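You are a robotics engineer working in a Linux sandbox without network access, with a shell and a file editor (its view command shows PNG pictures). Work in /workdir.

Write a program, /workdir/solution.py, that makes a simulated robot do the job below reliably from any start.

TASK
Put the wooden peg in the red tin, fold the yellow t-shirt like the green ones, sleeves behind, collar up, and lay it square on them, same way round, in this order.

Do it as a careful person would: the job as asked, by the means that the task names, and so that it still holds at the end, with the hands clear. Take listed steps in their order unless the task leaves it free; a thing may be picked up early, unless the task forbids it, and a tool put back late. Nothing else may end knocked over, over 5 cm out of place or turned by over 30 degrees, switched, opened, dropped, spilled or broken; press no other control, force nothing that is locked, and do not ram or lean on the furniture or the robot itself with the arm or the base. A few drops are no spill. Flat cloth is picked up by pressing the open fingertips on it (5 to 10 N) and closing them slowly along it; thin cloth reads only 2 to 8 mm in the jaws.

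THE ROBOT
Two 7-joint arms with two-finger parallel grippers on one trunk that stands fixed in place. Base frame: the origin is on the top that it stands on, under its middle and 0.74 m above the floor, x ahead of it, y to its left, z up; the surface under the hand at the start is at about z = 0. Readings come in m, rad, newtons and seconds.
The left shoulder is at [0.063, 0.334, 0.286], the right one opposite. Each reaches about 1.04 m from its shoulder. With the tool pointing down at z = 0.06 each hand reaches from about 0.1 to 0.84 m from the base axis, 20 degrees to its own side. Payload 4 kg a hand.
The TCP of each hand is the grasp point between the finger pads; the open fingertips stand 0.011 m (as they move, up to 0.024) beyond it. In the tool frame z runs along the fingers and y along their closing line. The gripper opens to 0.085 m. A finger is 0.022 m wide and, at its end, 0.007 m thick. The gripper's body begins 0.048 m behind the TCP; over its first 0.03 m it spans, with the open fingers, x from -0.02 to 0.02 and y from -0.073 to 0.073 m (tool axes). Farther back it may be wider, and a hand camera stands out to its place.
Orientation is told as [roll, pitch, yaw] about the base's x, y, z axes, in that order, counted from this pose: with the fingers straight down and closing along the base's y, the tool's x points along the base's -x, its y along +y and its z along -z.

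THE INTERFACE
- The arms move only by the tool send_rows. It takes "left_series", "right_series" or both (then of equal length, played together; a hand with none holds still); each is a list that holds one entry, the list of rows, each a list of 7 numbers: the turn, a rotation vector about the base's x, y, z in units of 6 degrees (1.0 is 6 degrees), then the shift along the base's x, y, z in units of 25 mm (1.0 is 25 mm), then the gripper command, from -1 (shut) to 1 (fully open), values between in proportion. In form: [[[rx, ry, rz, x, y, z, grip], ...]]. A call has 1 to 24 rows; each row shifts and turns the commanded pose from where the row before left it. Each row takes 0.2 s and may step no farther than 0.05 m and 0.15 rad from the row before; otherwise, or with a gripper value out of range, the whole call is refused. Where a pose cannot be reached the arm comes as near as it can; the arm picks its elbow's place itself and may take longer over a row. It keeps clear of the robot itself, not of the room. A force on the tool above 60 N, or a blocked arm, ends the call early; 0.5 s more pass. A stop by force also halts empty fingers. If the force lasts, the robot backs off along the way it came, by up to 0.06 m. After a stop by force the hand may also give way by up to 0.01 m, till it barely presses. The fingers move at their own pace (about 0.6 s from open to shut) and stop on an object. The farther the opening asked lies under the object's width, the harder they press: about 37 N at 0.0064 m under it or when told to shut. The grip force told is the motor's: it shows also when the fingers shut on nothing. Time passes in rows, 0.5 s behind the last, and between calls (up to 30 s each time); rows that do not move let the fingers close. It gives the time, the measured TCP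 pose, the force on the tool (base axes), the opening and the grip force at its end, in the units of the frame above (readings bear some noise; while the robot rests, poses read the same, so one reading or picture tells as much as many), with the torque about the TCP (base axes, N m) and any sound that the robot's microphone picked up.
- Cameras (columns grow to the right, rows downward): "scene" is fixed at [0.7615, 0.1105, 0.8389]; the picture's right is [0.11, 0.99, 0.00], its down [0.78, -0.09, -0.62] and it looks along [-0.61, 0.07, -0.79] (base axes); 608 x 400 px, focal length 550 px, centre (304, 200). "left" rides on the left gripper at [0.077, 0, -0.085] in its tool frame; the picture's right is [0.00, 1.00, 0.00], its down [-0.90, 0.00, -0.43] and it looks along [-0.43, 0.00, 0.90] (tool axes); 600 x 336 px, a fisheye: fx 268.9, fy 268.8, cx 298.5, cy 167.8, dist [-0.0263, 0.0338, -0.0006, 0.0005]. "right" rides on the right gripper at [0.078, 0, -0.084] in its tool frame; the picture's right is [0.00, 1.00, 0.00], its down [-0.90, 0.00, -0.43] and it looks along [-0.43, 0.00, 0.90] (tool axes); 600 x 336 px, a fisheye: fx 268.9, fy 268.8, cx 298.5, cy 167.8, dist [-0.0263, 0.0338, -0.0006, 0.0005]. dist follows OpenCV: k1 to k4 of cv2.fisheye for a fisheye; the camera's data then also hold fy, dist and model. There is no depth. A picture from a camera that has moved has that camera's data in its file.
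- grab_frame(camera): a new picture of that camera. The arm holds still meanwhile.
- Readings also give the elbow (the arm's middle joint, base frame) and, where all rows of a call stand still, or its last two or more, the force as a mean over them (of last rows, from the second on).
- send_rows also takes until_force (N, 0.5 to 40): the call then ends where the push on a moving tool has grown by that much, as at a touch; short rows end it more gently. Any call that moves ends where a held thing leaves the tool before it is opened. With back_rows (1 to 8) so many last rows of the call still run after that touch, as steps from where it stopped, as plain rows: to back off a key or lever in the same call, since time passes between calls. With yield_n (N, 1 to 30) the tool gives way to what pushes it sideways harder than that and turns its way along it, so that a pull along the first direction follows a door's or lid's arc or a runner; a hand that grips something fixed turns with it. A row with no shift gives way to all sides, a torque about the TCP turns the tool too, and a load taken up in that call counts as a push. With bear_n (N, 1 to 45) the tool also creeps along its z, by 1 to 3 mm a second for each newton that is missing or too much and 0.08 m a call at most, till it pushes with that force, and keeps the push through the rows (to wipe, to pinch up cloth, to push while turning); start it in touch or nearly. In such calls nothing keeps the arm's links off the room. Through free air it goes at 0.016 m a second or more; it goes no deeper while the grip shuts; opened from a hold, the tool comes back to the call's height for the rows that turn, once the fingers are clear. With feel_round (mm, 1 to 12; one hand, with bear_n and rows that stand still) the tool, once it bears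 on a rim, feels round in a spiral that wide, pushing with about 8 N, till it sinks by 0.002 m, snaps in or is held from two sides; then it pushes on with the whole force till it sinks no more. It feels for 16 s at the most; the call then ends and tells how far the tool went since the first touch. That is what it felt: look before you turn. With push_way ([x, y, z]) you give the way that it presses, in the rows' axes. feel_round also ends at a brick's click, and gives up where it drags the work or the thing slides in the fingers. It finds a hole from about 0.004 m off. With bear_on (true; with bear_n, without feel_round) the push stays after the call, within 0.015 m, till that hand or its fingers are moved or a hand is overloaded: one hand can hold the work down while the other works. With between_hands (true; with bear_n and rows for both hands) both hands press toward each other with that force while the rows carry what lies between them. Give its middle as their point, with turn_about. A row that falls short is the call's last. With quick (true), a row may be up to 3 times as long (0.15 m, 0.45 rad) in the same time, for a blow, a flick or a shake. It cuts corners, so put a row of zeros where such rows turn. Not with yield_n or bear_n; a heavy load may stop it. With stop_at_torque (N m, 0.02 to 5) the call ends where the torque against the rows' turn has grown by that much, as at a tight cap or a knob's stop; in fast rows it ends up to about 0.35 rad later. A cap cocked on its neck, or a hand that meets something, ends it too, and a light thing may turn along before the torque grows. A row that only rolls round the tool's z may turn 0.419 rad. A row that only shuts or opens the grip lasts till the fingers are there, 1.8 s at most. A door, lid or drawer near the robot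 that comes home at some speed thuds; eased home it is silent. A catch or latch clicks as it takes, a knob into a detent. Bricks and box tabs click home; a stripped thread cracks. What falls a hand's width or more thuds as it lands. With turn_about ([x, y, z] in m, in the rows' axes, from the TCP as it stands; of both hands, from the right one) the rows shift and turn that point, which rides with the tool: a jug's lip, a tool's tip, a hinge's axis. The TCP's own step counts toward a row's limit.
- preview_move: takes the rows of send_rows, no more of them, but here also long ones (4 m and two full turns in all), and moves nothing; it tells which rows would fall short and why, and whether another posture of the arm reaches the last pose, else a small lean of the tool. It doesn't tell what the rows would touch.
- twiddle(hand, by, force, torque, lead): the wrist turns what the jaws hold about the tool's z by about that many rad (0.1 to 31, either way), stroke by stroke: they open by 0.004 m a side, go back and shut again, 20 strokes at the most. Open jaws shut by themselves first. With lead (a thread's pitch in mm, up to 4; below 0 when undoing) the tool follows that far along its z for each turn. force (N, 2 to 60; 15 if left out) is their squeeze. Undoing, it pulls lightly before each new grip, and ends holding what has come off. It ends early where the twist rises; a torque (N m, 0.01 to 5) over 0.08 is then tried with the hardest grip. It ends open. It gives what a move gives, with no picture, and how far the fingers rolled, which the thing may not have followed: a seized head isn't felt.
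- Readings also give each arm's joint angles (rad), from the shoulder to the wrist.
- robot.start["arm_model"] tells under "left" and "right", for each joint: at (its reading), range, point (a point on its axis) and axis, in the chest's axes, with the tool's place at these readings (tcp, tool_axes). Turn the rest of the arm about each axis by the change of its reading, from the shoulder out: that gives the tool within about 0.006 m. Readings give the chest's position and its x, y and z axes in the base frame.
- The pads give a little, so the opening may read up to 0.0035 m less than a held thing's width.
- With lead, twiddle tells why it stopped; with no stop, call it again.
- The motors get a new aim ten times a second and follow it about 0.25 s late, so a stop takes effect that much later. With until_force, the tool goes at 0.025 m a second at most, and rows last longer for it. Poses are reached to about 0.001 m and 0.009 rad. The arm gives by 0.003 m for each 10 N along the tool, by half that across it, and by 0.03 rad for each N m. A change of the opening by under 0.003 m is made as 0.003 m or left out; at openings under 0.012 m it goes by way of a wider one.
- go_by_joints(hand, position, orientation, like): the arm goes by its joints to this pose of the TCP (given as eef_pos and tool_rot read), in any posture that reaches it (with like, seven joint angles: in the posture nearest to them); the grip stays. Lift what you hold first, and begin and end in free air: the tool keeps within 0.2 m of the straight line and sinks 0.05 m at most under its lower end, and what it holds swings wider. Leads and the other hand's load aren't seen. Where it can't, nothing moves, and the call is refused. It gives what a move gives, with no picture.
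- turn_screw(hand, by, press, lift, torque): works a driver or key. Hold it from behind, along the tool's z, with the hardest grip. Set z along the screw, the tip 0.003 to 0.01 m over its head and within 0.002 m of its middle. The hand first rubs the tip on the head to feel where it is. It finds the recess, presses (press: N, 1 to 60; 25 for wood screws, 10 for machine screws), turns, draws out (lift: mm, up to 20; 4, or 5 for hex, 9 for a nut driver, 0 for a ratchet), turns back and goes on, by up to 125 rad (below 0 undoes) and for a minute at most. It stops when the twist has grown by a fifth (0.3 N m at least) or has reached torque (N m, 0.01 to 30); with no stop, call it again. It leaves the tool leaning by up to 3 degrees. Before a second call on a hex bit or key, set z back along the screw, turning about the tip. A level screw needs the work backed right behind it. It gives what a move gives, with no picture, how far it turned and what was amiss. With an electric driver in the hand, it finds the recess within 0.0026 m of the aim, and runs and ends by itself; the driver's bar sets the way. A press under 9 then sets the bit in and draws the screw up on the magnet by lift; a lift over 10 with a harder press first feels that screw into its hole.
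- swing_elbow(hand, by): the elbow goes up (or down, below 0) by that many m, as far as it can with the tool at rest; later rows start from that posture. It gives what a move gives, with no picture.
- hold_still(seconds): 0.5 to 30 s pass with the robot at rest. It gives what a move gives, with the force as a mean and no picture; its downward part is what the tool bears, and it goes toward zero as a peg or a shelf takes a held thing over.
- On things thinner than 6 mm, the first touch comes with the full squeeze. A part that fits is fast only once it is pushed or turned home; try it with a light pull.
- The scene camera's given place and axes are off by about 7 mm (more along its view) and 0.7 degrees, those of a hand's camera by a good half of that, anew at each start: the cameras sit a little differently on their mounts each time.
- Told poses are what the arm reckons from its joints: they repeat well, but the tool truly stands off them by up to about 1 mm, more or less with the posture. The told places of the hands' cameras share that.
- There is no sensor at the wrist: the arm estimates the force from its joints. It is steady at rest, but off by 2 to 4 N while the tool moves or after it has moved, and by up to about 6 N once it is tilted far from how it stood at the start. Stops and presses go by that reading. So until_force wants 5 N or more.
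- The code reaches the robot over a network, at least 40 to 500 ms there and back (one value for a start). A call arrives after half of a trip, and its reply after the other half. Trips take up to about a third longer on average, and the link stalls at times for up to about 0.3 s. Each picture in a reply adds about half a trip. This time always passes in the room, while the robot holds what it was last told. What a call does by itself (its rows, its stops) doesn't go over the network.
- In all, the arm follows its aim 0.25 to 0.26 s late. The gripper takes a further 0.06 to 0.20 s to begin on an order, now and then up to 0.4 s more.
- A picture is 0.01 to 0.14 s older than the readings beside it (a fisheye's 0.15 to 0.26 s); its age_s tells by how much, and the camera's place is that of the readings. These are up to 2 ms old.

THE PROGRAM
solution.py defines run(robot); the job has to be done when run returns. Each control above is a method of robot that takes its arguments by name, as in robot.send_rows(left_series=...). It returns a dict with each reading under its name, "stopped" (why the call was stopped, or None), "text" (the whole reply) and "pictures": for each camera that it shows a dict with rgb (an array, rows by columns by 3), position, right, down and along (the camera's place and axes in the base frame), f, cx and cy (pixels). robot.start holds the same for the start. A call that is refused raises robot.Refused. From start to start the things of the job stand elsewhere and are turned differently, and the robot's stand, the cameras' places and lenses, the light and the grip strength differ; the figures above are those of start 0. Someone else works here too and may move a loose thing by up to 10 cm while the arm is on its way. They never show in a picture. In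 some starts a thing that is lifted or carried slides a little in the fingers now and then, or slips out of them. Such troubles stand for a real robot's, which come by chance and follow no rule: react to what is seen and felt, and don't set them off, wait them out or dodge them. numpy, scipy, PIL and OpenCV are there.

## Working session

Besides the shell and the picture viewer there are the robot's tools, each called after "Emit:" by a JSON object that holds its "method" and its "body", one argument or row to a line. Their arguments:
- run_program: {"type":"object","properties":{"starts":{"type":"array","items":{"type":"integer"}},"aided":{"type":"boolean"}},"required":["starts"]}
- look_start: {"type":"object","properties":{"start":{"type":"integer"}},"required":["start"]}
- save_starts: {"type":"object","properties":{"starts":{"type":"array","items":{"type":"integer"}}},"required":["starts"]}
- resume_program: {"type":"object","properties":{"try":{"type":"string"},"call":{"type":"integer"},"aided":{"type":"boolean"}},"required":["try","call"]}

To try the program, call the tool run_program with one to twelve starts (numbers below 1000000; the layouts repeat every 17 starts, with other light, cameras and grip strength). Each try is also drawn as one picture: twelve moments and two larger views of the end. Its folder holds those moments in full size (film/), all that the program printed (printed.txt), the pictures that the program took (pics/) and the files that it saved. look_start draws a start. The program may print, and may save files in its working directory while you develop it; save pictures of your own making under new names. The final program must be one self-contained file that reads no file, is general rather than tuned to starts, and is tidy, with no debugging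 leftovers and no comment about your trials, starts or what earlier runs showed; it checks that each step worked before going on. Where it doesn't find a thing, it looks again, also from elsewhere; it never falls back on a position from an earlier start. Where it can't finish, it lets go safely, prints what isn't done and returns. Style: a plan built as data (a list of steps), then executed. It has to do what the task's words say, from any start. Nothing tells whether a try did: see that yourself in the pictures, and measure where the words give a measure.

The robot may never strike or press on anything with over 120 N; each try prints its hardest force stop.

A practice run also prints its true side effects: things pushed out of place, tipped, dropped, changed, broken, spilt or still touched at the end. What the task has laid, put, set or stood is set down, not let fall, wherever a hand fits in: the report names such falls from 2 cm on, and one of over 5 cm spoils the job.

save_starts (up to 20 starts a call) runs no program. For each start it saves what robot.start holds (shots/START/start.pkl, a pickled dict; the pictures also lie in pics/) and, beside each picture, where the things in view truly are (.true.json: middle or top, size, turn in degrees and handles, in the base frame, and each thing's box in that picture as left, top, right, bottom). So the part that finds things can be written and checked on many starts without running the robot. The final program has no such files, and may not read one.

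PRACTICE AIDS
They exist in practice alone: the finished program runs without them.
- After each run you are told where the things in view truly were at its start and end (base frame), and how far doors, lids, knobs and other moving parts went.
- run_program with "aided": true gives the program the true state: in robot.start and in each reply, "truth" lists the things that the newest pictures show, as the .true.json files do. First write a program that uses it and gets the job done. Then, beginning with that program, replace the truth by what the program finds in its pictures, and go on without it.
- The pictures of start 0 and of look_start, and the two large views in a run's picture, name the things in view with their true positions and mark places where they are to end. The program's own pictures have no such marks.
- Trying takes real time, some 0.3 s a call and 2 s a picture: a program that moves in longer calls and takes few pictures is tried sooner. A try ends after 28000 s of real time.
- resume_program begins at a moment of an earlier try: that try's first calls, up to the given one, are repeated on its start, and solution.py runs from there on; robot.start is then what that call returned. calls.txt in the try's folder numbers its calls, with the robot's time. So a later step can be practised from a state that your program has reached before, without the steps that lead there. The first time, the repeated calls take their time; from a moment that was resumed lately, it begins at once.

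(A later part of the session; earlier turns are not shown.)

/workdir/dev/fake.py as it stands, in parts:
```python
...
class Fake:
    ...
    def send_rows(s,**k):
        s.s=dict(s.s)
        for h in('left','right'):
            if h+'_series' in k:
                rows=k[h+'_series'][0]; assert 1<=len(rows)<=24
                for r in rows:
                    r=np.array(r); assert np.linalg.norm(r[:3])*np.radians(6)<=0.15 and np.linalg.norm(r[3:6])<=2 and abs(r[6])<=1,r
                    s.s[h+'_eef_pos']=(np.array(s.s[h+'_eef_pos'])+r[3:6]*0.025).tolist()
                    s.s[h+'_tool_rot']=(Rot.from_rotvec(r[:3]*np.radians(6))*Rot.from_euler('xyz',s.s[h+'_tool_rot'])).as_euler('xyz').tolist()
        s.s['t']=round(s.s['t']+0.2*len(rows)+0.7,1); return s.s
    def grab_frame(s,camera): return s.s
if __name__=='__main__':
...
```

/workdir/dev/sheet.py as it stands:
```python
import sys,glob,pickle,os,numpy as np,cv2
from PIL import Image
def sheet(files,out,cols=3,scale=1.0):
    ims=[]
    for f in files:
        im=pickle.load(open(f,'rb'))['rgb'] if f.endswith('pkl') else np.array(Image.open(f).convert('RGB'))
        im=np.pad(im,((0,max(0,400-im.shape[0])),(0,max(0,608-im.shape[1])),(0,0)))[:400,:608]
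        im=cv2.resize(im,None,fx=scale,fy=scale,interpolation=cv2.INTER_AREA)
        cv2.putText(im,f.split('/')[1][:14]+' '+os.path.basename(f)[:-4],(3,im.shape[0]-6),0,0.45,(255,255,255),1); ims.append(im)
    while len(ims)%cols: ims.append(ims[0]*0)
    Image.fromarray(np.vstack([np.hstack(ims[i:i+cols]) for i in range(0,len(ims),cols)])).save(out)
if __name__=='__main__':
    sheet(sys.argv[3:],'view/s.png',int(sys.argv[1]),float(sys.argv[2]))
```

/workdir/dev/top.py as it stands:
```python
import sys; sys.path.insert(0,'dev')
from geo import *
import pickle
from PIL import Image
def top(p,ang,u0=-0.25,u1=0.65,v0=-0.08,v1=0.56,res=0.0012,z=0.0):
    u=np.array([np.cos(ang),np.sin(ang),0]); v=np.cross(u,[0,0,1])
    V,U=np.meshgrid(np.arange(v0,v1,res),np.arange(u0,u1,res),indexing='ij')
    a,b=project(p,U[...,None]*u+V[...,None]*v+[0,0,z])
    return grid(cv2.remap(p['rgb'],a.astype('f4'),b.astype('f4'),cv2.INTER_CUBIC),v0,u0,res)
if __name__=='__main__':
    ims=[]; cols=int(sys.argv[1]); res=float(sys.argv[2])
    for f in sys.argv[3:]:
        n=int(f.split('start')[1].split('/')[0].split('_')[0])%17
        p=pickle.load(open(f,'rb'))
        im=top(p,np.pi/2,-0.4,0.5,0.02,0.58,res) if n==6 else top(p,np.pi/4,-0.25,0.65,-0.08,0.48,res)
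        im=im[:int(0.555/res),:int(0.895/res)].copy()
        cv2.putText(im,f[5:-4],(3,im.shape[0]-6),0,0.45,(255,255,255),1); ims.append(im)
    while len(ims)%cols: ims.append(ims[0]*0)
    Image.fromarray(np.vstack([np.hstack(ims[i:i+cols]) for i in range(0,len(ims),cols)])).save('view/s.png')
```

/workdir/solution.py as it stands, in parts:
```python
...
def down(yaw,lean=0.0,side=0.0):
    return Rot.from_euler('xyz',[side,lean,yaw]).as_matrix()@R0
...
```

View /workdir/start0/pics/000_scene.png

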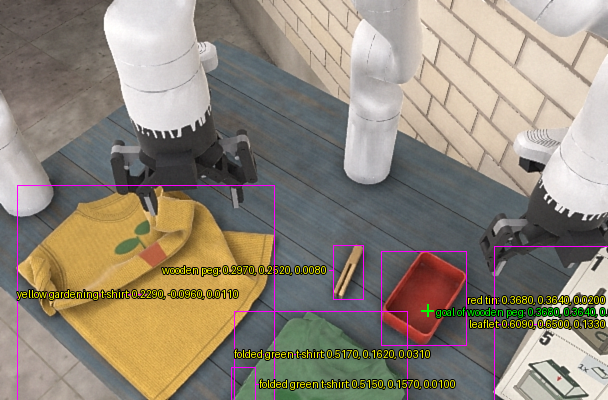

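```bash
cd /workdir; ls runs/005_start0 runs/005_start0/*; python3 dev/top.py 3 0.0017 runs/005_start{0,1,3,6}/p01_right_fold1.pkl runs/005_start0/p04_right_fold2.pkl runs/005_start1/p04_right_fold2.pkl runs/005_start{0,1,3}/p08_right_end.pkl; cat shots/0/pics/000_scene.true.json | head -c 3500
```

```text
runs/005_start0/calls.txt
runs/005_start0/film.png
runs/005_start0/p01_right_fold1.pkl
runs/005_start0/p02_scene_fold1.pkl
runs/005_start0/p03_left_tuck.pkl
runs/005_start0/p04_right_fold2.pkl
runs/005_start0/p05_scene_fold2.pkl
runs/005_start0/p06_scene_hang.pkl
runs/005_start0/p07_scene_hang.pkl
runs/005_start0/p08_right_end.pkl
runs/005_start0/p09_scene_end.pkl
runs/005_start0/printed.txt
runs/005_start0/solution.py

runs/005_start0:
calls.txt
film
film.png
p01_right_fold1.pkl
p02_scene_fold1.pkl
p03_left_tuck.pkl
p04_right_fold2.pkl
p05_scene_fold2.pkl
p06_scene_hang.pkl
p07_scene_hang.pkl
p08_right_end.pkl
p09_scene_end.pkl
pics
printed.txt
solution.py

runs/005_start0/film:
00_0s.png
01_18s.png
02_26s.png
03_35s.png
04_51s.png
05_65s.png
06_66s.png
07_81s.png
08_90s.png
09_95s.png
10_103s.png
11_104s.png

runs/005_start0/pics:
000_left.json
000_left.png
000_right.json
000_right.png
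000_scene.json
000_scene.png
015_right.json
015_right.png
016_scene.json
016_scene.png
024_left.json
024_left.png
031_right.json
031_right.png
032_scene.json
032_scene.png
040_scene.json
040_scene.png
043_scene.json
043_scene.png
050_right.json
050_right.png
051_scene.json
051_scene.png
{"time_s": 0.0, "things": [{"name": "wooden peg", "centre": [0.297, 0.252, 0.008], "size": [0.105, 0.016, 0.016], "yaw": -31.0, "tilt": 1, "foot_top_z": [-0.001, 0.017], "box": [333, 245, 363, 299]}, {"name": "tin", "top": [0.368, 0.364, 0.004], "size": [0.079, 0.134], "yaw": 47.0}, {"name": "yellow gardening t-shirt", "centre": [0.229, -0.096, 0.011], "corners": [[0.492, -0.066, 0.004], [0.204, 0.131, 0.002], [0.034, -0.13, 0.005], [0.224, -0.319, 0.005]], "top_z": 0.058, "own_corners": [[0.492, -0.066, 0.004], [0.204, 0.131, 0.002], [0.158, 0.005, 0.001], [0.221, -0.265, 0.019]], "lies_open": 0.62, "neck": [0.075, -0.173, 0.002], "box": [17, 185, 274, 400]}, {"name": "red tin", "centre": [0.368, 0.364, 0.02], "size": [0.085, 0.14, 0.04], "yaw": 47.0, "tilt": 0, "foot_top_z": [0.0, 0.04], "box": [381, 251, 466, 345]}, {"name": "leaflet", "centre": [0.609, 0.65, 0.133], "size": [0.42, 0.193, 0.265], "yaw": 45.0, "tilt": 0, "foot_top_z": [0.0, 0.265], "box": [494, 246, 608, 400]}, {"name": "case roof", "centre": [0.707, 0.439, 0.045], "size": [0.22, 0.16, 0.089], "yaw": 45.0, "tilt": 0, "foot_top_z": [0.0, 0.089]}, {"name": "folded green t-shirt", "centre": [0.517, 0.162, 0.031], "size": [0.215, 0.244, 0.021], "yaw": 48.0, "tilt": 0, "foot_top_z": [0.021, 0.041], "box": [234, 311, 407, 400]}, {"name": "folded green t-shirt", "centre": [0.515, 0.157, 0.01], "size": [0.215, 0.244, 0.021], "yaw": 45.0, "tilt": 0, "foot_top_z": [-0.002, 0.022], "box": [231, 367, 255, 400]}, {"name": "pothos cutting",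 "centre": [0.781, 0.308, 0.052], "size": [0.055, 0.063, 0.104], "yaw": 45.0, "tilt": 0, "foot_top_z": [0.0, 0.104]}]}
```

View /workdir/view/s.png

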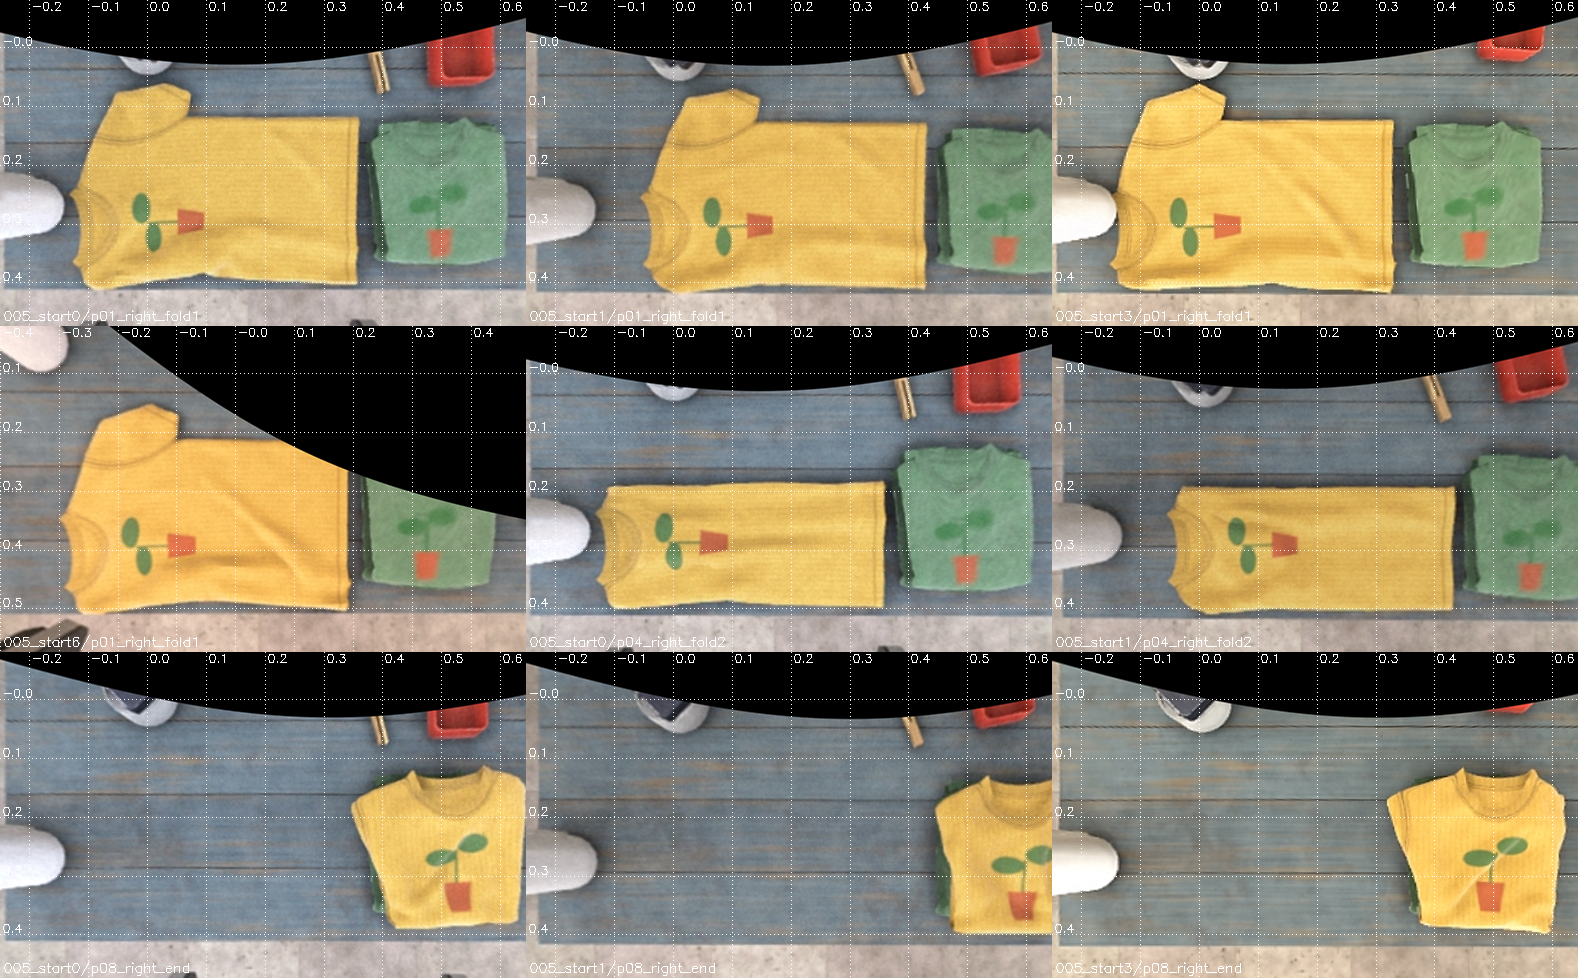

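```bash
cd /workdir; python3 dev/sheet.py 3 0.85 runs/005_start{0,1,3}/p06_scene_hang.pkl runs/005_start{0,1,3}/p07_scene_hang.pkl runs/005_start{0,1,3}/film/08*.png; cat runs/005_start1/printed.txt | cut -c1-220 | tail -32
```

```text
[over] t=8.8 real=9 stop=None | l: [0.422, -0.028, 0.154] w=0.0395 g=0.0 Fz=1.5 el=[0.15, 0.06, 0.59] | r: [0.153, -0.243, 0.153] w=0.0403 g=0.0 Fz=-1.1 el=[0.09, -0.31, 0.7]
[down] t=10.3 real=15 stop=None | l: [0.421, -0.027, 0.036] w=0.0395 g=0.1 Fz=0.8 el=[0.18, 0.02, 0.54] | r: [0.157, -0.241, 0.033] w=0.0403 g=0.1 Fz=-1.7 el=[0.26, -0.16, 0.62]
[press] t=12.5 real=37 stop=None | l: [0.421, -0.028, 0.025] w=0.0403 g=1.1 Fz=8.0 el=[0.19, 0.02, 0.54] | r: [0.157, -0.241, 0.027] w=0.0409 g=0.6 Fz=6.3 el=[0.26, -0.16, 0.61]
[close] t=15.5 real=92 stop=None | l: [0.422, -0.028, 0.026] w=0.0036 g=22.6 Fz=5.6 el=[0.18, 0.02, 0.54] | r: [0.156, -0.241, 0.028] w=0.0036 g=23.2 Fz=7.5 el=[0.26, -0.16, 0.61]
[lift] t=18.9 real=175 stop=None | l: [0.356, 0.203, 0.37] w=0.0036 g=22.8 Fz=-0.2 el=[0.07, 0.32, 0.71] | r: [0.068, -0.088, 0.371] w=0.0036 g=23.0 Fz=-0.5 el=[0.03, -0.4, 0.7]
[lay] t=23.1 real=262 stop=None | l: [0.562, -0.002, 0.044] w=0.0036 g=22.9 Fz=-0.5 el=[0.31, 0.04, 0.46] | r: [0.273, -0.291, 0.043] w=0.0036 g=22.9 Fz=-1.6 el=[0.26, -0.29, 0.66]
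[open] t=24.2 real=276 stop=None | l: [0.561, -0.002, 0.045] w=0.0297 g=0.0 Fz=-0.1 el=[0.31, 0.04, 0.46] | r: [0.273, -0.291, 0.043] w=0.0305 g=0.1 Fz=-1.4 el=[0.26, -0.29, 0.66]
[away] t=26.2 real=285 stop=None | l: [0.565, -0.006, 0.244] w=0.0297 g=0.1 Fz=-0.9 el=[0.31, 0.08, 0.52] | r: [0.279, -0.293, 0.243] w=0.0305 g=0.0 Fz=-0.8 el=[0.06, -0.34, 0.71]
[look] t=30.3 real=290 stop=None | l: [0.331, 0.399, 0.36] w=0.0389 g=0.2 Fz=-0.3 el=[0.02, 0.41, 0.7] | r: [0.332, -0.12, 0.45] w=0.0851 g=0.0 Fz=-0.4 el=[0.1, -0.31, 0.7]
   truth [[0.545, 0.057, 0.002], [0.389, 0.214, 0.002], [0.115, -0.044, 0.001], [0.217, -0.168, 0.001]] [0.187, -0.253, 0.002] 0.028
   frame 45.447932291641614 [ 0.17296886 -0.26725226  0.        ] 0.5088152906507429
[over] t=34.0 real=299 stop=None | l: [0.427, 0.134, 0.154] w=0.0389 g=0.1 Fz=0.7 el=[0.18, 0.15, 0.65] | r: [0.139, -0.16, 0.154] w=0.0403 g=0.1 Fz=0.3 el=[0.06, -0.33, 0.71]
[down] t=35.3 real=304 stop=None | l: [0.428, 0.135, 0.036] w=0.0384 g=0.0 Fz=-0.6 el=[0.24, 0.11, 0.6] | r: [0.143, -0.156, 0.035] w=0.0403 g=0.1 Fz=0.0 el=[0.21, -0.17, 0.64]
[press] t=37.5 real=320 stop=None | l: [0.428, 0.134, 0.025] w=0.0389 g=0.1 Fz=7.4 el=[0.25, 0.11, 0.59] | r: [0.143, -0.156, 0.026] w=0.0409 g=0.8 Fz=7.3 el=[0.22, -0.16, 0.64]
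[close] t=44.5 real=401 stop=None | l: [0.428, 0.135, 0.026] w=0.0039 g=8.9 Fz=7.1 el=[0.25, 0.11, 0.59] | r: [0.143, -0.155, 0.028] w=0.0039 g=22.8 Fz=6.6 el=[0.22, -0.16, 0.64]
[tuck] t=47.8 real=433 stop=None | l: [0.534, 0.029, 0.186] w=0.0039 g=8.1 Fz=-0.2 el=[0.24, 0.09, 0.58] | r: [0.245, -0.266, 0.186] w=0.0036 g=22.5 Fz=0.1 el=[0.02, -0.34, 0.7]
[tuck] t=50.7 real=461 stop=None | l: [0.427, 0.136, 0.044] w=0.0039 g=8.2 Fz=-0.4 el=[0.23, 0.11, 0.6] | r: [0.142, -0.157, 0.043] w=0.0039 g=22.7 Fz=-0.9 el=[0.2, -0.18, 0.65]
[open] t=51.9 real=471 stop=None | l: [0.427, 0.135, 0.044] w=0.03 g=0.0 Fz=-0.5 el=[0.23, 0.11, 0.6] | r: [0.142, -0.156, 0.043] w=0.03 g=0.0 Fz=-0.9 el=[0.21, -0.17, 0.65]
[away] t=53.8 real=477 stop=None | l: [0.427, 0.135, 0.245] w=0.03 g=0.0 Fz=-0.1 el=[0.14, 0.19, 0.67] | r: [0.149, -0.149, 0.242] w=0.03 g=0.1 Fz=-1.0 el=[0.07, -0.33, 0.71]
[look] t=57.4 real=480 stop=None | l: [0.331, 0.4, 0.36] w=0.04 g=0.0 Fz=-0.2 el=[0.02, 0.42, 0.7] | r: [0.333, -0.121, 0.45] w=0.0851 g=0.1 Fz=-1.4 el=[0.11, -0.31, 0.7]
   truth [[0.539, 0.062, 0.002], [0.46, 0.138, 0.002], [0.269, -0.212, 0.005], [0.211, -0.165, 0.002]] [0.175, -0.242, 0.002] 0.025
[over] t=60.6 real=486 stop=None | l: [0.287, -0.033, 0.154] w=0.04 g=0.1 Fz=0.2 el=[0.15, 0.2, 0.68] | r: [0.407, -0.151, 0.153] w=0.0409 g=0.0 Fz=-1.0 el=[0.23, -0.28, 0.67]
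[down] t=61.8 real=489 stop=None | l: [0.289, -0.031, 0.036] w=0.04 g=0.1 Fz=0.6 el=[0.19, 0.12, 0.63] | r: [0.406, -0.15, 0.037] w=0.0409 g=0.0 Fz=0.0 el=[0.31, -0.26, 0.62]
[press] t=63.9 real=507 stop=None | l: [0.289, -0.031, 0.027] w=0.0403 g=0.9 Fz=7.2 el=[0.19, 0.12, 0.62] | r: [0.407, -0.15, 0.025] w=0.0403 g=0.9 Fz=7.2 el=[0.32, -0.26, 0.61]
[close] t=66.7 real=547 stop=None | l: [0.29, -0.031, 0.029] w=0.0045 g=22.8 Fz=6.0 el=[0.2, 0.12, 0.62] | r: [0.408, -0.15, 0.027] w=0.0048 g=22.8 Fz=6.3 el=[0.32, -0.26, 0.61]
[lift2] t=69.5 real=611 stop=None | l: [0.287, -0.03, 0.35] w=0.0039 g=23.1 Fz=-0.7 el=[0.09, 0.27, 0.7] | r: [0.405, -0.151, 0.351] w=0.0045 g=22.6 Fz=-1.2 el=[0.16, -0.31, 0.69]
[carry] t=74.6 real=716 stop=None | l: [0.538, 0.357, 0.344] w=0.0039 g=22.4 Fz=-1.4 el=[0.27, 0.32, 0.65] | r: [0.416, 0.241, 0.344] w=0.0039 g=22.3 Fz=1.5 el=[0.2, -0.07, 0.59]
[place] t=78.7 real=775 stop=None | l: [0.709, 0.181, 0.085] w=0.0039 g=22.8 Fz=0.3 el=[0.45, 0.24, 0.43] | r: [0.588, 0.066, 0.084] w=0.0039 g=23.0 Fz=0.9 el=[0.32, -0.12, 0.55]
[open] t=80.6 real=792 stop=None | l: [0.709, 0.181, 0.085] w=0.03 g=0.1 Fz=0.7 el=[0.44, 0.24, 0.43] | r: [0.587, 0.066, 0.084] w=0.03 g=0.0 Fz=-0.1 el=[0.32, -0.12, 0.55]
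[away] t=82.2 real=801 stop=None | l: [0.714, 0.184, 0.172] w=0.03 g=0.0 Fz=-0.4 el=[0.46, 0.26, 0.4] | r: [0.583, 0.062, 0.181] w=0.03 g=0.0 Fz=0.1 el=[0.29, -0.14, 0.58]
[look] t=86.6 real=806 stop=None | l: [0.33, 0.401, 0.36] w=0.0392 g=0.1 Fz=-0.8 el=[0.02, 0.35, 0.7] | r: [0.439, -0.014, 0.45] w=0.0851 g=0.1 Fz=0.1 el=[0.25, -0.24, 0.65]
   truth [[0.456, 0.226, 0.049], [0.55, 0.337, 0.051], [0.546, 0.229, 0.056], [0.542, 0.241, 0.053]] [0.507, 0.293, 0.048] 0.078
```

View /workdir/view/s.png

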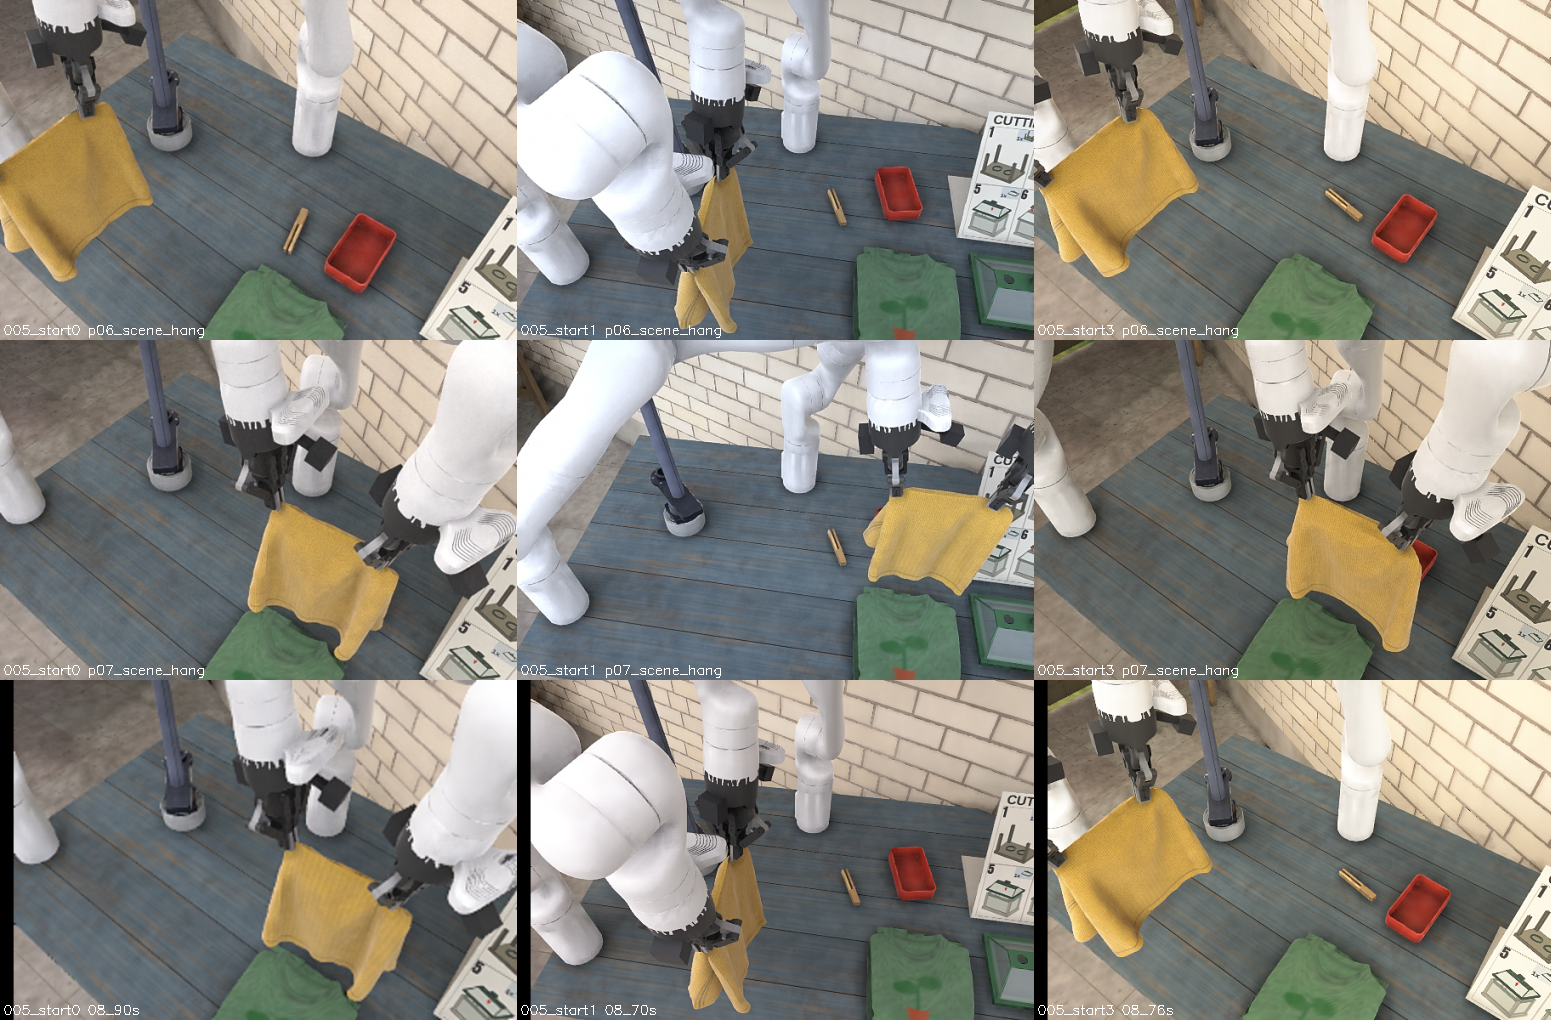

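```bash
cd /workdir; python3 - <<'E'
import pickle,numpy as np
for k in range(17):
    s=pickle.load(open(f'shots/{k}/start.pkl','rb'))
    print(k,*[f"{h[0]} {np.round(s[h+'_eef_pos'],2)} {np.round(s[h+'_tool_rot'],1)} {np.round(s[h+'_joint angles'],1)}" for h in('left','right')]) if k in(0,1,2,6,9,12) else 0
s=pickle.load(open('shots/0/start.pkl','rb'))
for h in('left','right'):
    m=s['arm_model'][h]; print(h,m if not isinstance(m,dict) else {k:(v if k!='joints' else '') for k,v in m.items()})
    for j in m.get('joints',[]): print('  ',j)
E
grep -A2 "over\]" runs/003_start0/printed.txt | cut -c1-200 | head -12;  grep "over\]\|look\]" runs/004_start0/printed.txt | cut -c1-300 | head; cat runs/002_start6/printed.txt | cut -c1-400 | head -20
```

```text
0 l [0.45 0.44 0.26] [ 0. -0.  0.] [ 0.6  0.5  1.3  1.7 -0.5  1.3 -2.4] r [0.37 0.04 0.34] [-0.  0.  0.] [ 0.9  0.4  0.   1.2 -0.   1.5  2.3]
1 l [0.41 0.51 0.3 ] [0. 0. 0.] [ 0.   0.2  0.6  1.6 -0.1  1.3 -2.5] r [0.38 0.03 0.28] [0. 0. 0.] [ 0.8  0.4 -0.   1.4  0.   1.3  2.3]
2 l [0.38 0.5  0.35] [ 0. -0.  0.] [-0.   0.1  0.5  1.6 -0.1  1.4 -2.6] r [0.38 0.01 0.33] [0. 0. 0.] [ 0.9  0.4  0.   1.3 -0.   1.5  2.3]
6 l [0.45 0.38 0.32] [ 0. -0.  0.] [ 0.7  0.3  1.1  1.6 -0.3  1.4 -2.7] r [ 0.37 -0.04  0.28] [-0.  0.  0.] [ 0.6  0.3 -0.1  1.6  0.   1.3  2.4]
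9 l [0.45 0.41 0.25] [-0. -0.  0.] [ 0.4  0.3  0.8  1.8 -0.2  1.2 -2.7] r [0.37 0.05 0.3 ] [0. 0. 0.] [ 0.9  0.4  0.1  1.3 -0.   1.4  2.3]
12 l [0.37 0.47 0.35] [0. 0. 0.] [-0.1  0.1  0.4  1.7 -0.   1.4 -2.7] r [ 0.38 -0.01  0.34] [-0.  0. -0.] [ 0.8  0.3  0.   1.4 -0.   1.5  2.4]
left {'at': [0.57927, 0.47874, 1.25489, 1.73067, -0.47613, 1.28352, -2.35829], 'range': [[-3.05433, 3.05433], [-2.19911, 2.19911], [-3.05433, 3.05433], [0.03491, 2.53073], [-3.05433, 3.05433], [-2.04204, 2.04204], [-3.05433, 3.05433]], 'point': [[0.06, 0.33, -0.1283], [0.0629, 0.3345, 0.0], [0.1475, 0.2868, 0.1868], [0.2321, 0.2291, 0.3707], [0.3773, 0.3655, 0.309], [0.4494, 0.437, 0.2791], [0.4499, 0.4367, 0.1116]], 'axis': [[0.0, 0.0, -1.0], [0.5475, 0.8368, 0.0], [0.3855, -0.2522, 0.8875], [-0.5359, 0.7219, 0.4379], [0.6802, 0.6764, -0.2826], [-0.7055, 0.7087, -0.002], [0.002, -0.0009, -1.0]], 'slides': [False, False, False, False, False, False, False], 'tcp': [0.4502, 0.4366, -0.0304], 'tool_axes': [[-1.0, 0.0002, -0.002], [0.0002, 1.0, -0.0009], [0.002, -0.0009, -1.0]]}
right {'at': [0.87685, 0.41452, 0.02775, 1.2158, -0.01117, 1.51111, 2.29092], 'range': [[-3.05433, 3.05433], [-2.19911, 2.19911], [-3.05433, 3.05433], [0.03491, 2.53073], [-3.05433, 3.05433], [-2.04204, 2.04204], [-3.05433, 3.05433]], 'point': [[0.06, -0.33, -0.1283], [0.0641, -0.3334, 0.0], [0.1232, -0.2724, 0.1926], [0.1726, -0.203, 0.3851], [0.305, -0.0424, 0.3727], [0.3746, 0.0372, 0.3664], [0.3745, 0.0374, 0.1989]], 'axis': [[0.0, 0.0, 1.0], [-0.7688, 0.6395, 0.0], [-0.2576, -0.3096, -0.9153], [-0.7522, 0.6588, -0.0112], [-0.6582, -0.7505, 0.0593], [-0.7519, 0.6593, 0.0001], [-0.0002, -0.0003, 1.0]], 'slides': [False, False, False, False, False, False, False], 'tcp': [0.3745, 0.0374, 0.0569], 'tool_axes': [[-1.0, -0.0001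, -0.0002], [-0.0001, 1.0, 0.0003], [0.0002, 0.0003, -1.0]]}
[over] t=6.0 real=14 stop=None 
    l: [0.2258, 0.0927, 0.1507] [-0.004, 0.007, -0.598] w=0.04 g=0.0 F=[0.0, 0.5, 0.8] q=[2.026, 0.754, 1.696, 2.253, -0.829, 1.175, -2.421] 
    r: [0.455, -0.0654, 0.1498] [-0.002, 0.005, -0.599] w=0.04 g=0.1 F=[0.6, 1.8, 0.4] q=[0.716, 0.557, 0.197, 1.646, -0.131, 0.956, 2.072]
[over] t=6.7 real=12 stop=None 
[look] t=31.7 real=355 stop=None 
[look] t=35.4 real=362 stop=None cat: runs/002_start6/printed.txt: No such file or directory
```

```bash
cd /workdir; python3 dev/sheet.py 2 1.0 runs/003_start0/p01_right_survey.pkl runs/005_start0/p04_right_fold2.pkl runs/005_start0/p03_left_tuck.pkl shots/6/pics/000_scene.png; python3 - <<'E'
import pickle
s=pickle.load(open('shots/0/start.pkl','rb')); print([k for k in s]); print({k:v for k,v in s['pictures']['right'].items() if k!='rgb'}); print({k:v for k,v in s['pictures']['scene'].items() if k!='rgb'})
p=pickle.load(open('runs/005_start0/p04_right_fold2.pkl','rb'));print({k:v for k,v in p.items() if k!='rgb'})
E
```

```text
['stopped', 'text', 't', 'left_eef_pos', 'left_tool_rot', 'left_ft_force', 'left_moment', 'left_width', 'left_grasp_force', 'left_joint angles', 'left_elbow', 'right_eef_pos', 'right_tool_rot', 'right_ft_force', 'right_moment', 'right_width', 'right_grasp_force', 'right_joint angles', 'right_elbow', 'chest position', 'chest axes', 'pictures', 'arm_model']
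{'position': array([0.2972, 0.0378, 0.4261]), 'right': array([-8.0e-04,  1.0e+00, -1.3e-03]), 'down': array([0.9027, 0.0012, 0.4304]), 'along': array([ 4.304e-01, -8.000e-04, -9.027e-01]), 'f': 268.9, 'cx': 298.5, 'cy': 167.8, 'fy': 268.8, 'dist': array([-0.0263,  0.0338, -0.0006,  0.0005]), 'model': 'fisheye', 'age_s': 0.241}
{'position': array([0.7615, 0.1105, 0.8389]), 'right': array([0.1118, 0.9937, 0.    ]), 'down': array([ 0.7828, -0.088 , -0.616 ]), 'along': array([-0.6121,  0.0688, -0.7878]), 'f': 549.5, 'cx': 304.0, 'cy': 200.0, 'age_s': 0.045}
{'position': array([ 0.293 , -0.0779,  0.5475]), 'right': array([ 0.7046,  0.7096, -0.0043]), 'down': array([ 0.692 , -0.6857,  0.2259]), 'along': array([ 0.1574, -0.1621, -0.9742]), 'f': 268.9, 'cx': 298.5, 'cy': 167.8, 'fy': 268.8, 'dist': array([-0.0263,  0.0338, -0.0006,  0.0005]), 'model': 'fisheye', 'age_s': 0.233}
```

View /workdir/view/s.png

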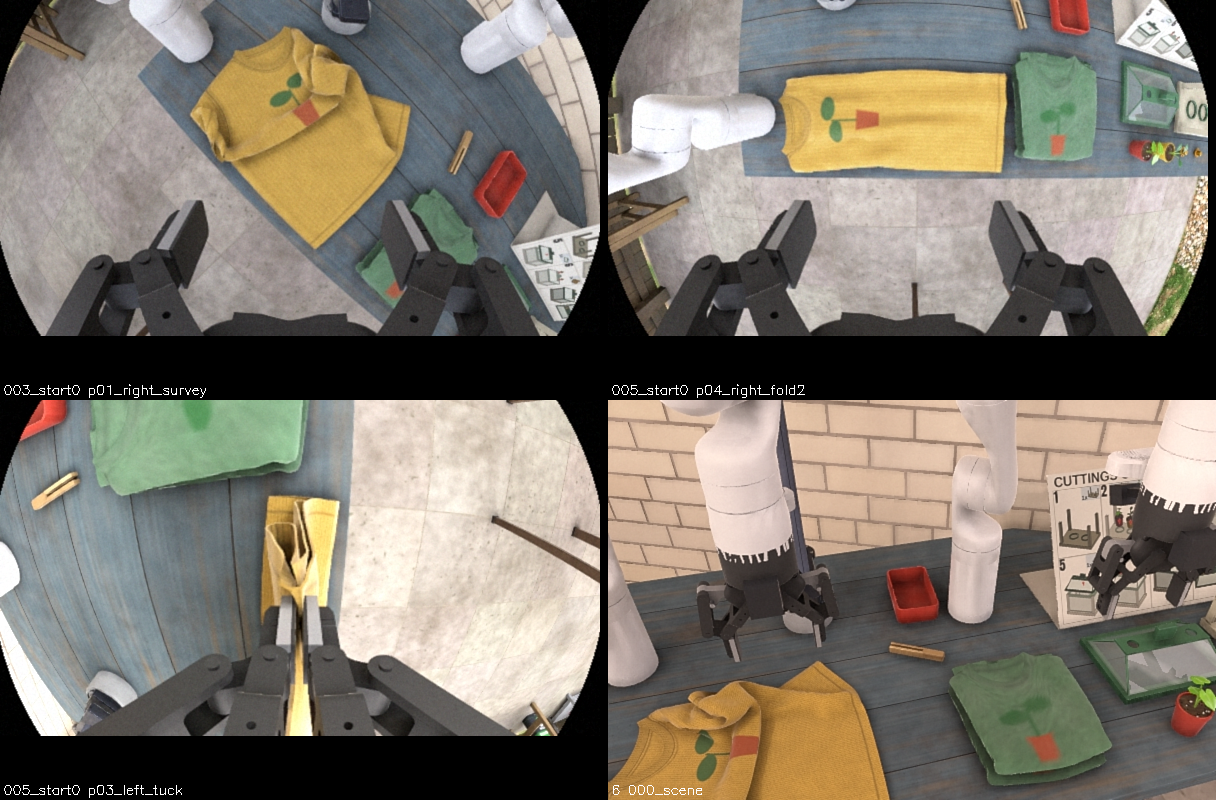

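```bash
mkdir -p /workdir/src && cd /workdir && cat > src/a_head.py <<'E'
"""Put the peg in the tin, then fold the yellow t-shirt and lay it on the green ones.

The shirt stays face up throughout.  Each side is folded behind by lifting the shirt
along the fold line and laying it down over the hanging side; the strip is then lifted
across its middle and laid on the pile, so that its lower half comes to lie behind.
"""
from dataclasses import dataclass, replace
from itertools import combinations, product

import cv2
import numpy as np
from scipy.optimize import least_squares
from scipy.spatial.transform import Rotation

UP = np.array([0.0, 0.0, 1.0])
HANDS = ("left", "right")
OPEN = 0.085                # widest opening of the jaws
TIP = 0.024                 # the shut fingertips stand this far beyond the TCP
TRAVEL_Z = 0.36             # height of the fingertips on long ways


class Trouble(Exception):
    """A step did not do what it should."""


E
cat > src/b_geom.py <<'E'
# ---------------------------------------------------------------- geometry

def unit(v):
    return np.asarray(v, float) / np.linalg.norm(v)


def at(p, z=0.0):
    """The point over p at height z."""
    return np.array([p[0], p[1], z], float)


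def compass(angle):
    return np.array([np.cos(angle), np.sin(angle), 0.0])


def bearing(v):
    return float(np.arctan2(v[1], v[0]))


def left_of(v):
    return np.cross(UP, v)


def near_angle(angle, other=0.0, period=2 * np.pi):
    """The angle, moved by whole periods as near to the other as it comes."""
    return other + (angle - other + period / 2) % period - period / 2


@dataclass(frozen=True)
class Pose:
    """Place of the shut fingertips and attitude of a hand that points down.

    heading: the way to the hand's camera side; the jaws close across it.
    lean: tilt of the wrist toward the camera side.  roll: tilt to the left of that.
    """
    tip: np.ndarray
    heading: float
    lean: float = 0.0
    roll: float = 0.0

    def axes(self):
        turn = Rotation.from_euler("ZXY", [self.heading, -self.roll, self.lean])
        return turn.as_matrix() * [1, -1, -1]

    def tcp(self):
        return self.tip - TIP * self.axes()[:, 2]

    def shifted(self, by):
        return replace(self, tip=self.tip + by)

    def numbers(self):
        return np.array([*self.tip, self.heading, self.lean, self.roll])

    @staticmethod
    def of(numbers):
        return Pose(np.array(numbers[:3]), *numbers[3:])


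E
cat > src/c_arms.py <<'E'
# ---------------------------------------------------------------- moving

class Arms:
    """Both arms: turns paths of poses into rows, and checks that they were followed."""

    REACH = (0.265, 0.715)      # comfortable distances from shoulder to wrist
    WRIST_BEND = 1.9
    LEANS, ROLLS = (g.ravel() for g in np.meshgrid(np.radians(np.arange(-50, 50.1, 1.0)),
                                                   np.radians(np.arange(-30, 30.1, 1.0))))

    def __init__(self, robot):
        self.robot = robot
        self.now = robot.start
        self.opening = {h: min(OPEN, self.width(h)) for h in HANDS}
        model = {h: robot.start["arm_model"][h] for h in HANDS}
        points = np.array(model["right"]["point"])
        self.upper, self.fore = np.linalg.norm(points[[3, 5]] - points[[1, 3]], axis=1)
        self.hand = np.linalg.norm(model["right"]["tcp"] - points[5]) + TIP
        chest = np.array(robot.start["chest position"])
        self.shoulder = {h: chest + model[h]["point"][1] for h in HANDS}
        self.wrist_sense = {h: np.sign(model[h]["axis"][6][2]) for h in HANDS}

    def width(self, hand):
        return self.now[hand + "_width"]

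    def azimuth(self, hand, point):
        return bearing(point - self.shoulder[hand])

    def pose(self, hand):
        """The measured pose; its heading counts the whole turns of the wrist."""
        axes = Rotation.from_euler("xyz", self.now[hand + "_tool_rot"]).as_matrix() * [-1, 1, -1]
        heading, roll, lean = Rotation.from_matrix(axes * [1, -1, -1]).as_euler("ZXY")
        tip = self.now[hand + "_eef_pos"] + TIP * axes[:, 2]
        wrist = self.wrist_sense[hand] * self.now[hand + "_joint angles"][6]
        return Pose(tip, near_angle(heading, self.azimuth(hand, tip) + wrist), lean, -roll)

    def unwound(self, hand, pose):
        """The pose with the heading that keeps the wrist inside its range."""
        return replace(pose, heading=near_angle(pose.heading, self.azimuth(hand, pose.tip)))

    def strain(self, hand, tip, heading, lean, roll):
        """How far poses lie outside the arm's comfortable reach; 0 inside."""
        ahead = compass(heading)
        back = (np.multiply.outer(np.sin(lean), ahead)
                + np.multiply.outer(np.cos(lean) * np.sin(roll), left_of(ahead))
                + np.multiply.outer(np.cos(lean) * np.cos(roll), UP))
        wrist = tip + self.hand * back - self.shoulder[hand]
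        span = np.linalg.norm(wrist, axis=-1)
        rise = np.arcsin(wrist[..., 2] / span)
        slope = rise - np.arccos(np.clip(
            (self.fore ** 2 + span ** 2 - self.upper ** 2) / (2 * self.fore * span), -1, 1))
        outward = (wrist * back)[..., :2].sum(-1) / np.linalg.norm(wrist[..., :2], axis=-1)
        bend = np.arccos(np.clip(-np.cos(slope) * outward - np.sin(slope) * back[..., 2], -1, 1))
        return np.maximum.reduce([0 * span, self.REACH[0] - span, span - self.REACH[1],
                                  0.3 * (bend - self.WRIST_BEND)])

    def eased(self, hand, pose, may_roll=False):
        """The pose, tilted no more than is needed to bring it within reach."""
        if not self.strain(hand, pose.tip, pose.heading, pose.lean, pose.roll):
            return pose
        rolls = self.ROLLS if may_roll else np.full_like(self.ROLLS, pose.roll)
        cost = (np.hypot(self.LEANS - pose.lean, rolls - pose.roll)
                + 50 * self.strain(hand, pose.tip, pose.heading, self.LEANS, rolls))
        best = np.argmin(cost)
        return replace(pose, lean=self.LEANS[best], roll=rolls[best])

    def grip_command(self, hand):
        return float(np.clip(2 * self.opening[hand] / OPEN - 1, -1, 1))

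    def row(self, hand, a, b):
        turn = Rotation.from_matrix(b.axes() @ a.axes().T).as_rotvec() / np.radians(6)
        return [*turn.tolist(), *((b.tcp() - a.tcp()) / 0.025).tolist(), self.grip_command(hand)]

    def steps(self, paths, shift, turn):
        """The hands' paths, from where they stand, cut into steps that they take together."""
        out = {h: [self.pose(h)] for h in paths}
        for goals in zip(*paths.values()):
            legs = {h: (out[h][-1].numbers(), goal.numbers()) for h, goal in zip(paths, goals)}
            for a, b in legs.values():
                b[3] = near_angle(b[3], a[3])
            count = max(max(np.linalg.norm((b - a)[:3]) / shift, np.linalg.norm((b - a)[3:]) / turn)
                        for a, b in legs.values())
            for h, (a, b) in legs.items():
                out[h] += [Pose.of(n) for n in np.linspace(a, b, int(count) + 2)[1:]]
        return out

    def send(self, rows, **options):
        try:
            self.now = self.robot.send_rows(**{h + "_series": [r] for h, r in rows.items()}, **options)
        except self.robot.Refused as refusal:
            raise Trouble(f"a move was refused: {refusal}")
        return self.now["stopped"]

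    def glide(self, paths, speed=0.2, may_roll=False, **options):
        """Follow equally long lists of poses.  Returns why the move was stopped, or None."""
        paths = {h: [self.eased(h, p, may_roll) for p in path] for h, path in paths.items()}
        steps = self.steps(paths, 0.2 * speed, 0.12)
        count = len(next(iter(steps.values()))) - 1
        for part in np.array_split(np.arange(1, count + 1), -(-count // 24)):
            rows = {}
            for h, poses in steps.items():
                way = [poses[part[0] - 1]] + [poses[i] for i in part]
                rows[h] = [self.row(h, a, b) for a, b in zip(way, way[1:])]
            stopped = self.send(rows, **options)
            if stopped:
                return stopped
            for h, poses in steps.items():
                if np.linalg.norm(self.pose(h).tip - poses[part[-1]].tip) > 0.015:
                    return f"the {h} hand fell short"
        return None

    def move(self, paths, speed=0.2, may_roll=False):
        stopped = self.glide(paths, speed, may_roll)
        if stopped:
            raise Trouble(f"a move ended early: {stopped}")

    def arc(self, hand, start, goal, height):
        """A way through free air: up, round the arm's own column, and down to the goal."""
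        foot = at(self.shoulder[hand])
        ends = np.array([[np.linalg.norm(at(p.tip) - foot), self.azimuth(hand, p.tip),
                          max(p.tip[2], height), p.heading, p.lean, p.roll] for p in (start, goal)])
        change = np.abs(ends[1] - ends[0])
        count = int(max(change[1] / 0.35, change[3] / 0.9)) + 2
        way = [Pose(foot + r * compass(a) + z * UP, *attitude)
               for r, a, z, *attitude in np.linspace(*ends, count)]
        return way + [goal]

    def travel(self, hand, goal, height=TRAVEL_Z):
        self.move({hand: self.arc(hand, self.pose(hand), goal, height)}, 0.22, may_roll=True)

    def feasible(self, paths):
        """Whether the arms can follow these paths from where they stand."""
        paths = {h: [self.pose(h)] + [self.eased(h, p) for p in path] for h, path in paths.items()}
        rows = {h + "_series": [[self.row(h, a, b) for a, b in zip(path, path[1:])]]
                for h, path in paths.items()}
        try:
            reply = self.robot.preview_move(**rows)
        except self.robot.Refused:
            return False
        return not any("short" in key for key in reply)

    def jaws(self, hands, opening, rows=1, **options):
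        """Open or shut the jaws evenly over so many rows, the hands standing still."""
        series = {}
        for h in hands:
            before = self.grip_command(h)
            self.opening[h] = opening
            series[h] = [[0.0] * 6 + [float(g)]
                         for g in np.linspace(before, self.grip_command(h), rows + 1)[1:]]
        return self.send(series, **options)

    def park(self, hand):
        """Swing an arm out to its own side, clear of the other one."""
        side = np.sign(self.shoulder[hand][1])
        tip = at(self.shoulder[hand], 0.40) + 0.47 * compass(0.6 * side)
        self.travel(hand, Pose(tip, 0.6 * side + 0.5 * side))


E
cat > dev/proxy.py <<'E'


# ================= development wrapper (not part of the final program)
import pickle as _pk, time as _tm, traceback as _tb
_LOG = open('log.txt', 'w'); _T0 = _tm.time(); TAG = ['']
def log(*a): print(*a, file=_LOG, flush=True)
class _Proxy:
    def __init__(s, r):
        s._r = r; s.start = r.start; s.Refused = r.Refused; s._n = 0; s._f = open('replies.pkl', 'wb')
        _pk.dump(('start', {}, r.start), s._f); s._f.flush()
    def __getattr__(s, name):
        def call(**k):
            s._n += 1
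            import sys
            st = []; f = sys._getframe(1)
            while f and len(st) < 7: st.append(f.f_code.co_name); f = f.f_back
            st = [x for x in st if x not in ('send', 'glide', 'move', '<listcomp>', '<genexpr>', 'run', '_run', '<module>')][:3]
            try: L = getattr(s._r, name)(**k)
            except s.Refused as e:
                log(s._n, name, st, 'REFUSED', e); _pk.dump((name, k, str(e)), s._f); s._f.flush(); raise
            _pk.dump((name, dict(k, _stack=st), L), s._f); s._f.flush()
            if name == 'send_rows':
                log(s._n, '<'.join(st), f"t={L['t']} real={_tm.time()-_T0:.0f}", 'STOP ' + str(L['stopped']) if L['stopped'] else '',
                    *[f"| {h[0]} {np.round(L[h+'_eef_pos'],3).tolist()} w={L[h+'_width']} g={L[h+'_grasp_force']} Fz={L[h+'_ft_force'][2]} j7={L[h+'_joint angles'][6]:.1f} el={np.round(L[h+'_elbow'],2).tolist()}" for h in HANDS if h + '_series' in k],
                    *[kk + ':' + str(v)[:200] for kk, v in L.items() if 'short' in kk or 'note' in kk or 'sound' in kk])
            elif name == 'preview_move': log(s._n, name, '<'.join(st), L['text'][:260].replace('\n', ' '))
            else: log(s._n, name, k, '<'.join(st))
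            return L
        return call
_run = run
def run(robot):
    try: _run(_Proxy(robot))
    except Exception: log(_tb.format_exc()); print(_tb.format_exc()[-600:])
E
cat > dev/x1.py <<'E'
CAMERA = np.array([0.078, 0.0, -0.084])
def view_pose(arms, target, height, rho):
    az = arms.azimuth('right', target)
    p = Pose(at(target, height), az + rho, -0.2)
    for _ in range(3):
        p = arms.eased('right', p.shifted(at(target, height) - p.tcp() - p.axes() @ CAMERA), True)
    return p
def run(robot):
    arms = Arms(robot)
    arms.park('left')
    for x, y, h, rho in [(0.25,-0.08,0.55,2.2),(0.25,-0.08,0.55,-0.9),(0.40,0.20,0.55,-0.5),(0.22,0.20,0.50,0.5),(0.30,0.12,0.32,1.6)]:
        p = view_pose(arms, np.array([x,y,0]), h, rho)
        arms.feasible({'right': arms.arc('right', arms.pose('right'), p, 0.3)})
        arms.travel('right', p, 0.3)
        robot.grab_frame(camera='right')
    robot.grab_frame(camera='scene')
E
cat src/a_head.py src/b_geom.py src/c_arms.py dev/x1.py dev/proxy.py > solution.py
python3 - <<'E'
import re
s=open('/workdir/dev/fake.py').read()
s=s.replace("    def grab_frame","    def preview_move(s,**k): return {'text':'ok'}\n    def grab_frame")
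s=s.replace("            s.s['t']","            s.s['t']")
s=s.replace("        s.s['t']=","                s.s[h+'_width']=max(0.004,(r[6]+1)/2*0.085)\n        s.s['t']=")
open('/workdir/dev/fake.py','w').write(s)
E
python3 dev/fake.py 0 6 && cat $(ls -td /tmp/tmp*/ | head -1)log.txt | cut -c1-150
```

```text
1 travel<park t=4.9 real=0  | l [0.451, 0.599, 0.424] w=0.085 g=0.1 Fz=0.0 j7=-2.7 el=[0.17, 0.25, 0.68]
2 preview_move feasible ok
3 travel t=6.8 real=0  | r [0.311, -0.079, 0.453] w=0.085 g=0.0 Fz=0.0 j7=2.4 el=[0.17, -0.26, 0.69]
4 grab_frame {'camera': 'right'} 
5 preview_move feasible ok
6 travel t=10.5 real=0  | r [0.248, -0.08, 0.452] w=0.085 g=0.0 Fz=0.0 j7=2.4 el=[0.17, -0.26, 0.69]
7 travel t=14.2 real=0  | r [0.19, -0.082, 0.452] w=0.085 g=0.0 Fz=0.0 j7=2.4 el=[0.17, -0.26, 0.69]
8 grab_frame {'camera': 'right'} 
9 preview_move feasible ok
10 travel t=18.3 real=0  | r [0.245, 0.005, 0.452] w=0.085 g=0.0 Fz=0.0 j7=2.4 el=[0.17, -0.26, 0.69]
11 travel t=22.4 real=0  | r [0.302, 0.088, 0.452] w=0.085 g=0.0 Fz=0.0 j7=2.4 el=[0.17, -0.26, 0.69]
12 travel t=26.5 real=0  | r [0.348, 0.171, 0.452] w=0.085 g=0.0 Fz=0.0 j7=2.4 el=[0.17, -0.26, 0.69]
13 grab_frame {'camera': 'right'} 
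14 preview_move feasible ok
15 travel t=30.0 real=0  | r [0.233, 0.142, 0.402] w=0.085 g=0.0 Fz=0.0 j7=2.4 el=[0.17, -0.26, 0.69]
16 grab_frame {'camera': 'right'} 
17 preview_move feasible ok
18 travel t=33.1 real=0  | r [0.354, 0.094, 0.222] w=0.085 g=0.0 Fz=0.0 j7=2.4 el=[0.17, -0.26, 0.69]
19 grab_frame {'camera': 'right'} 
20 grab_frame {'camera': 'scene'} 
```

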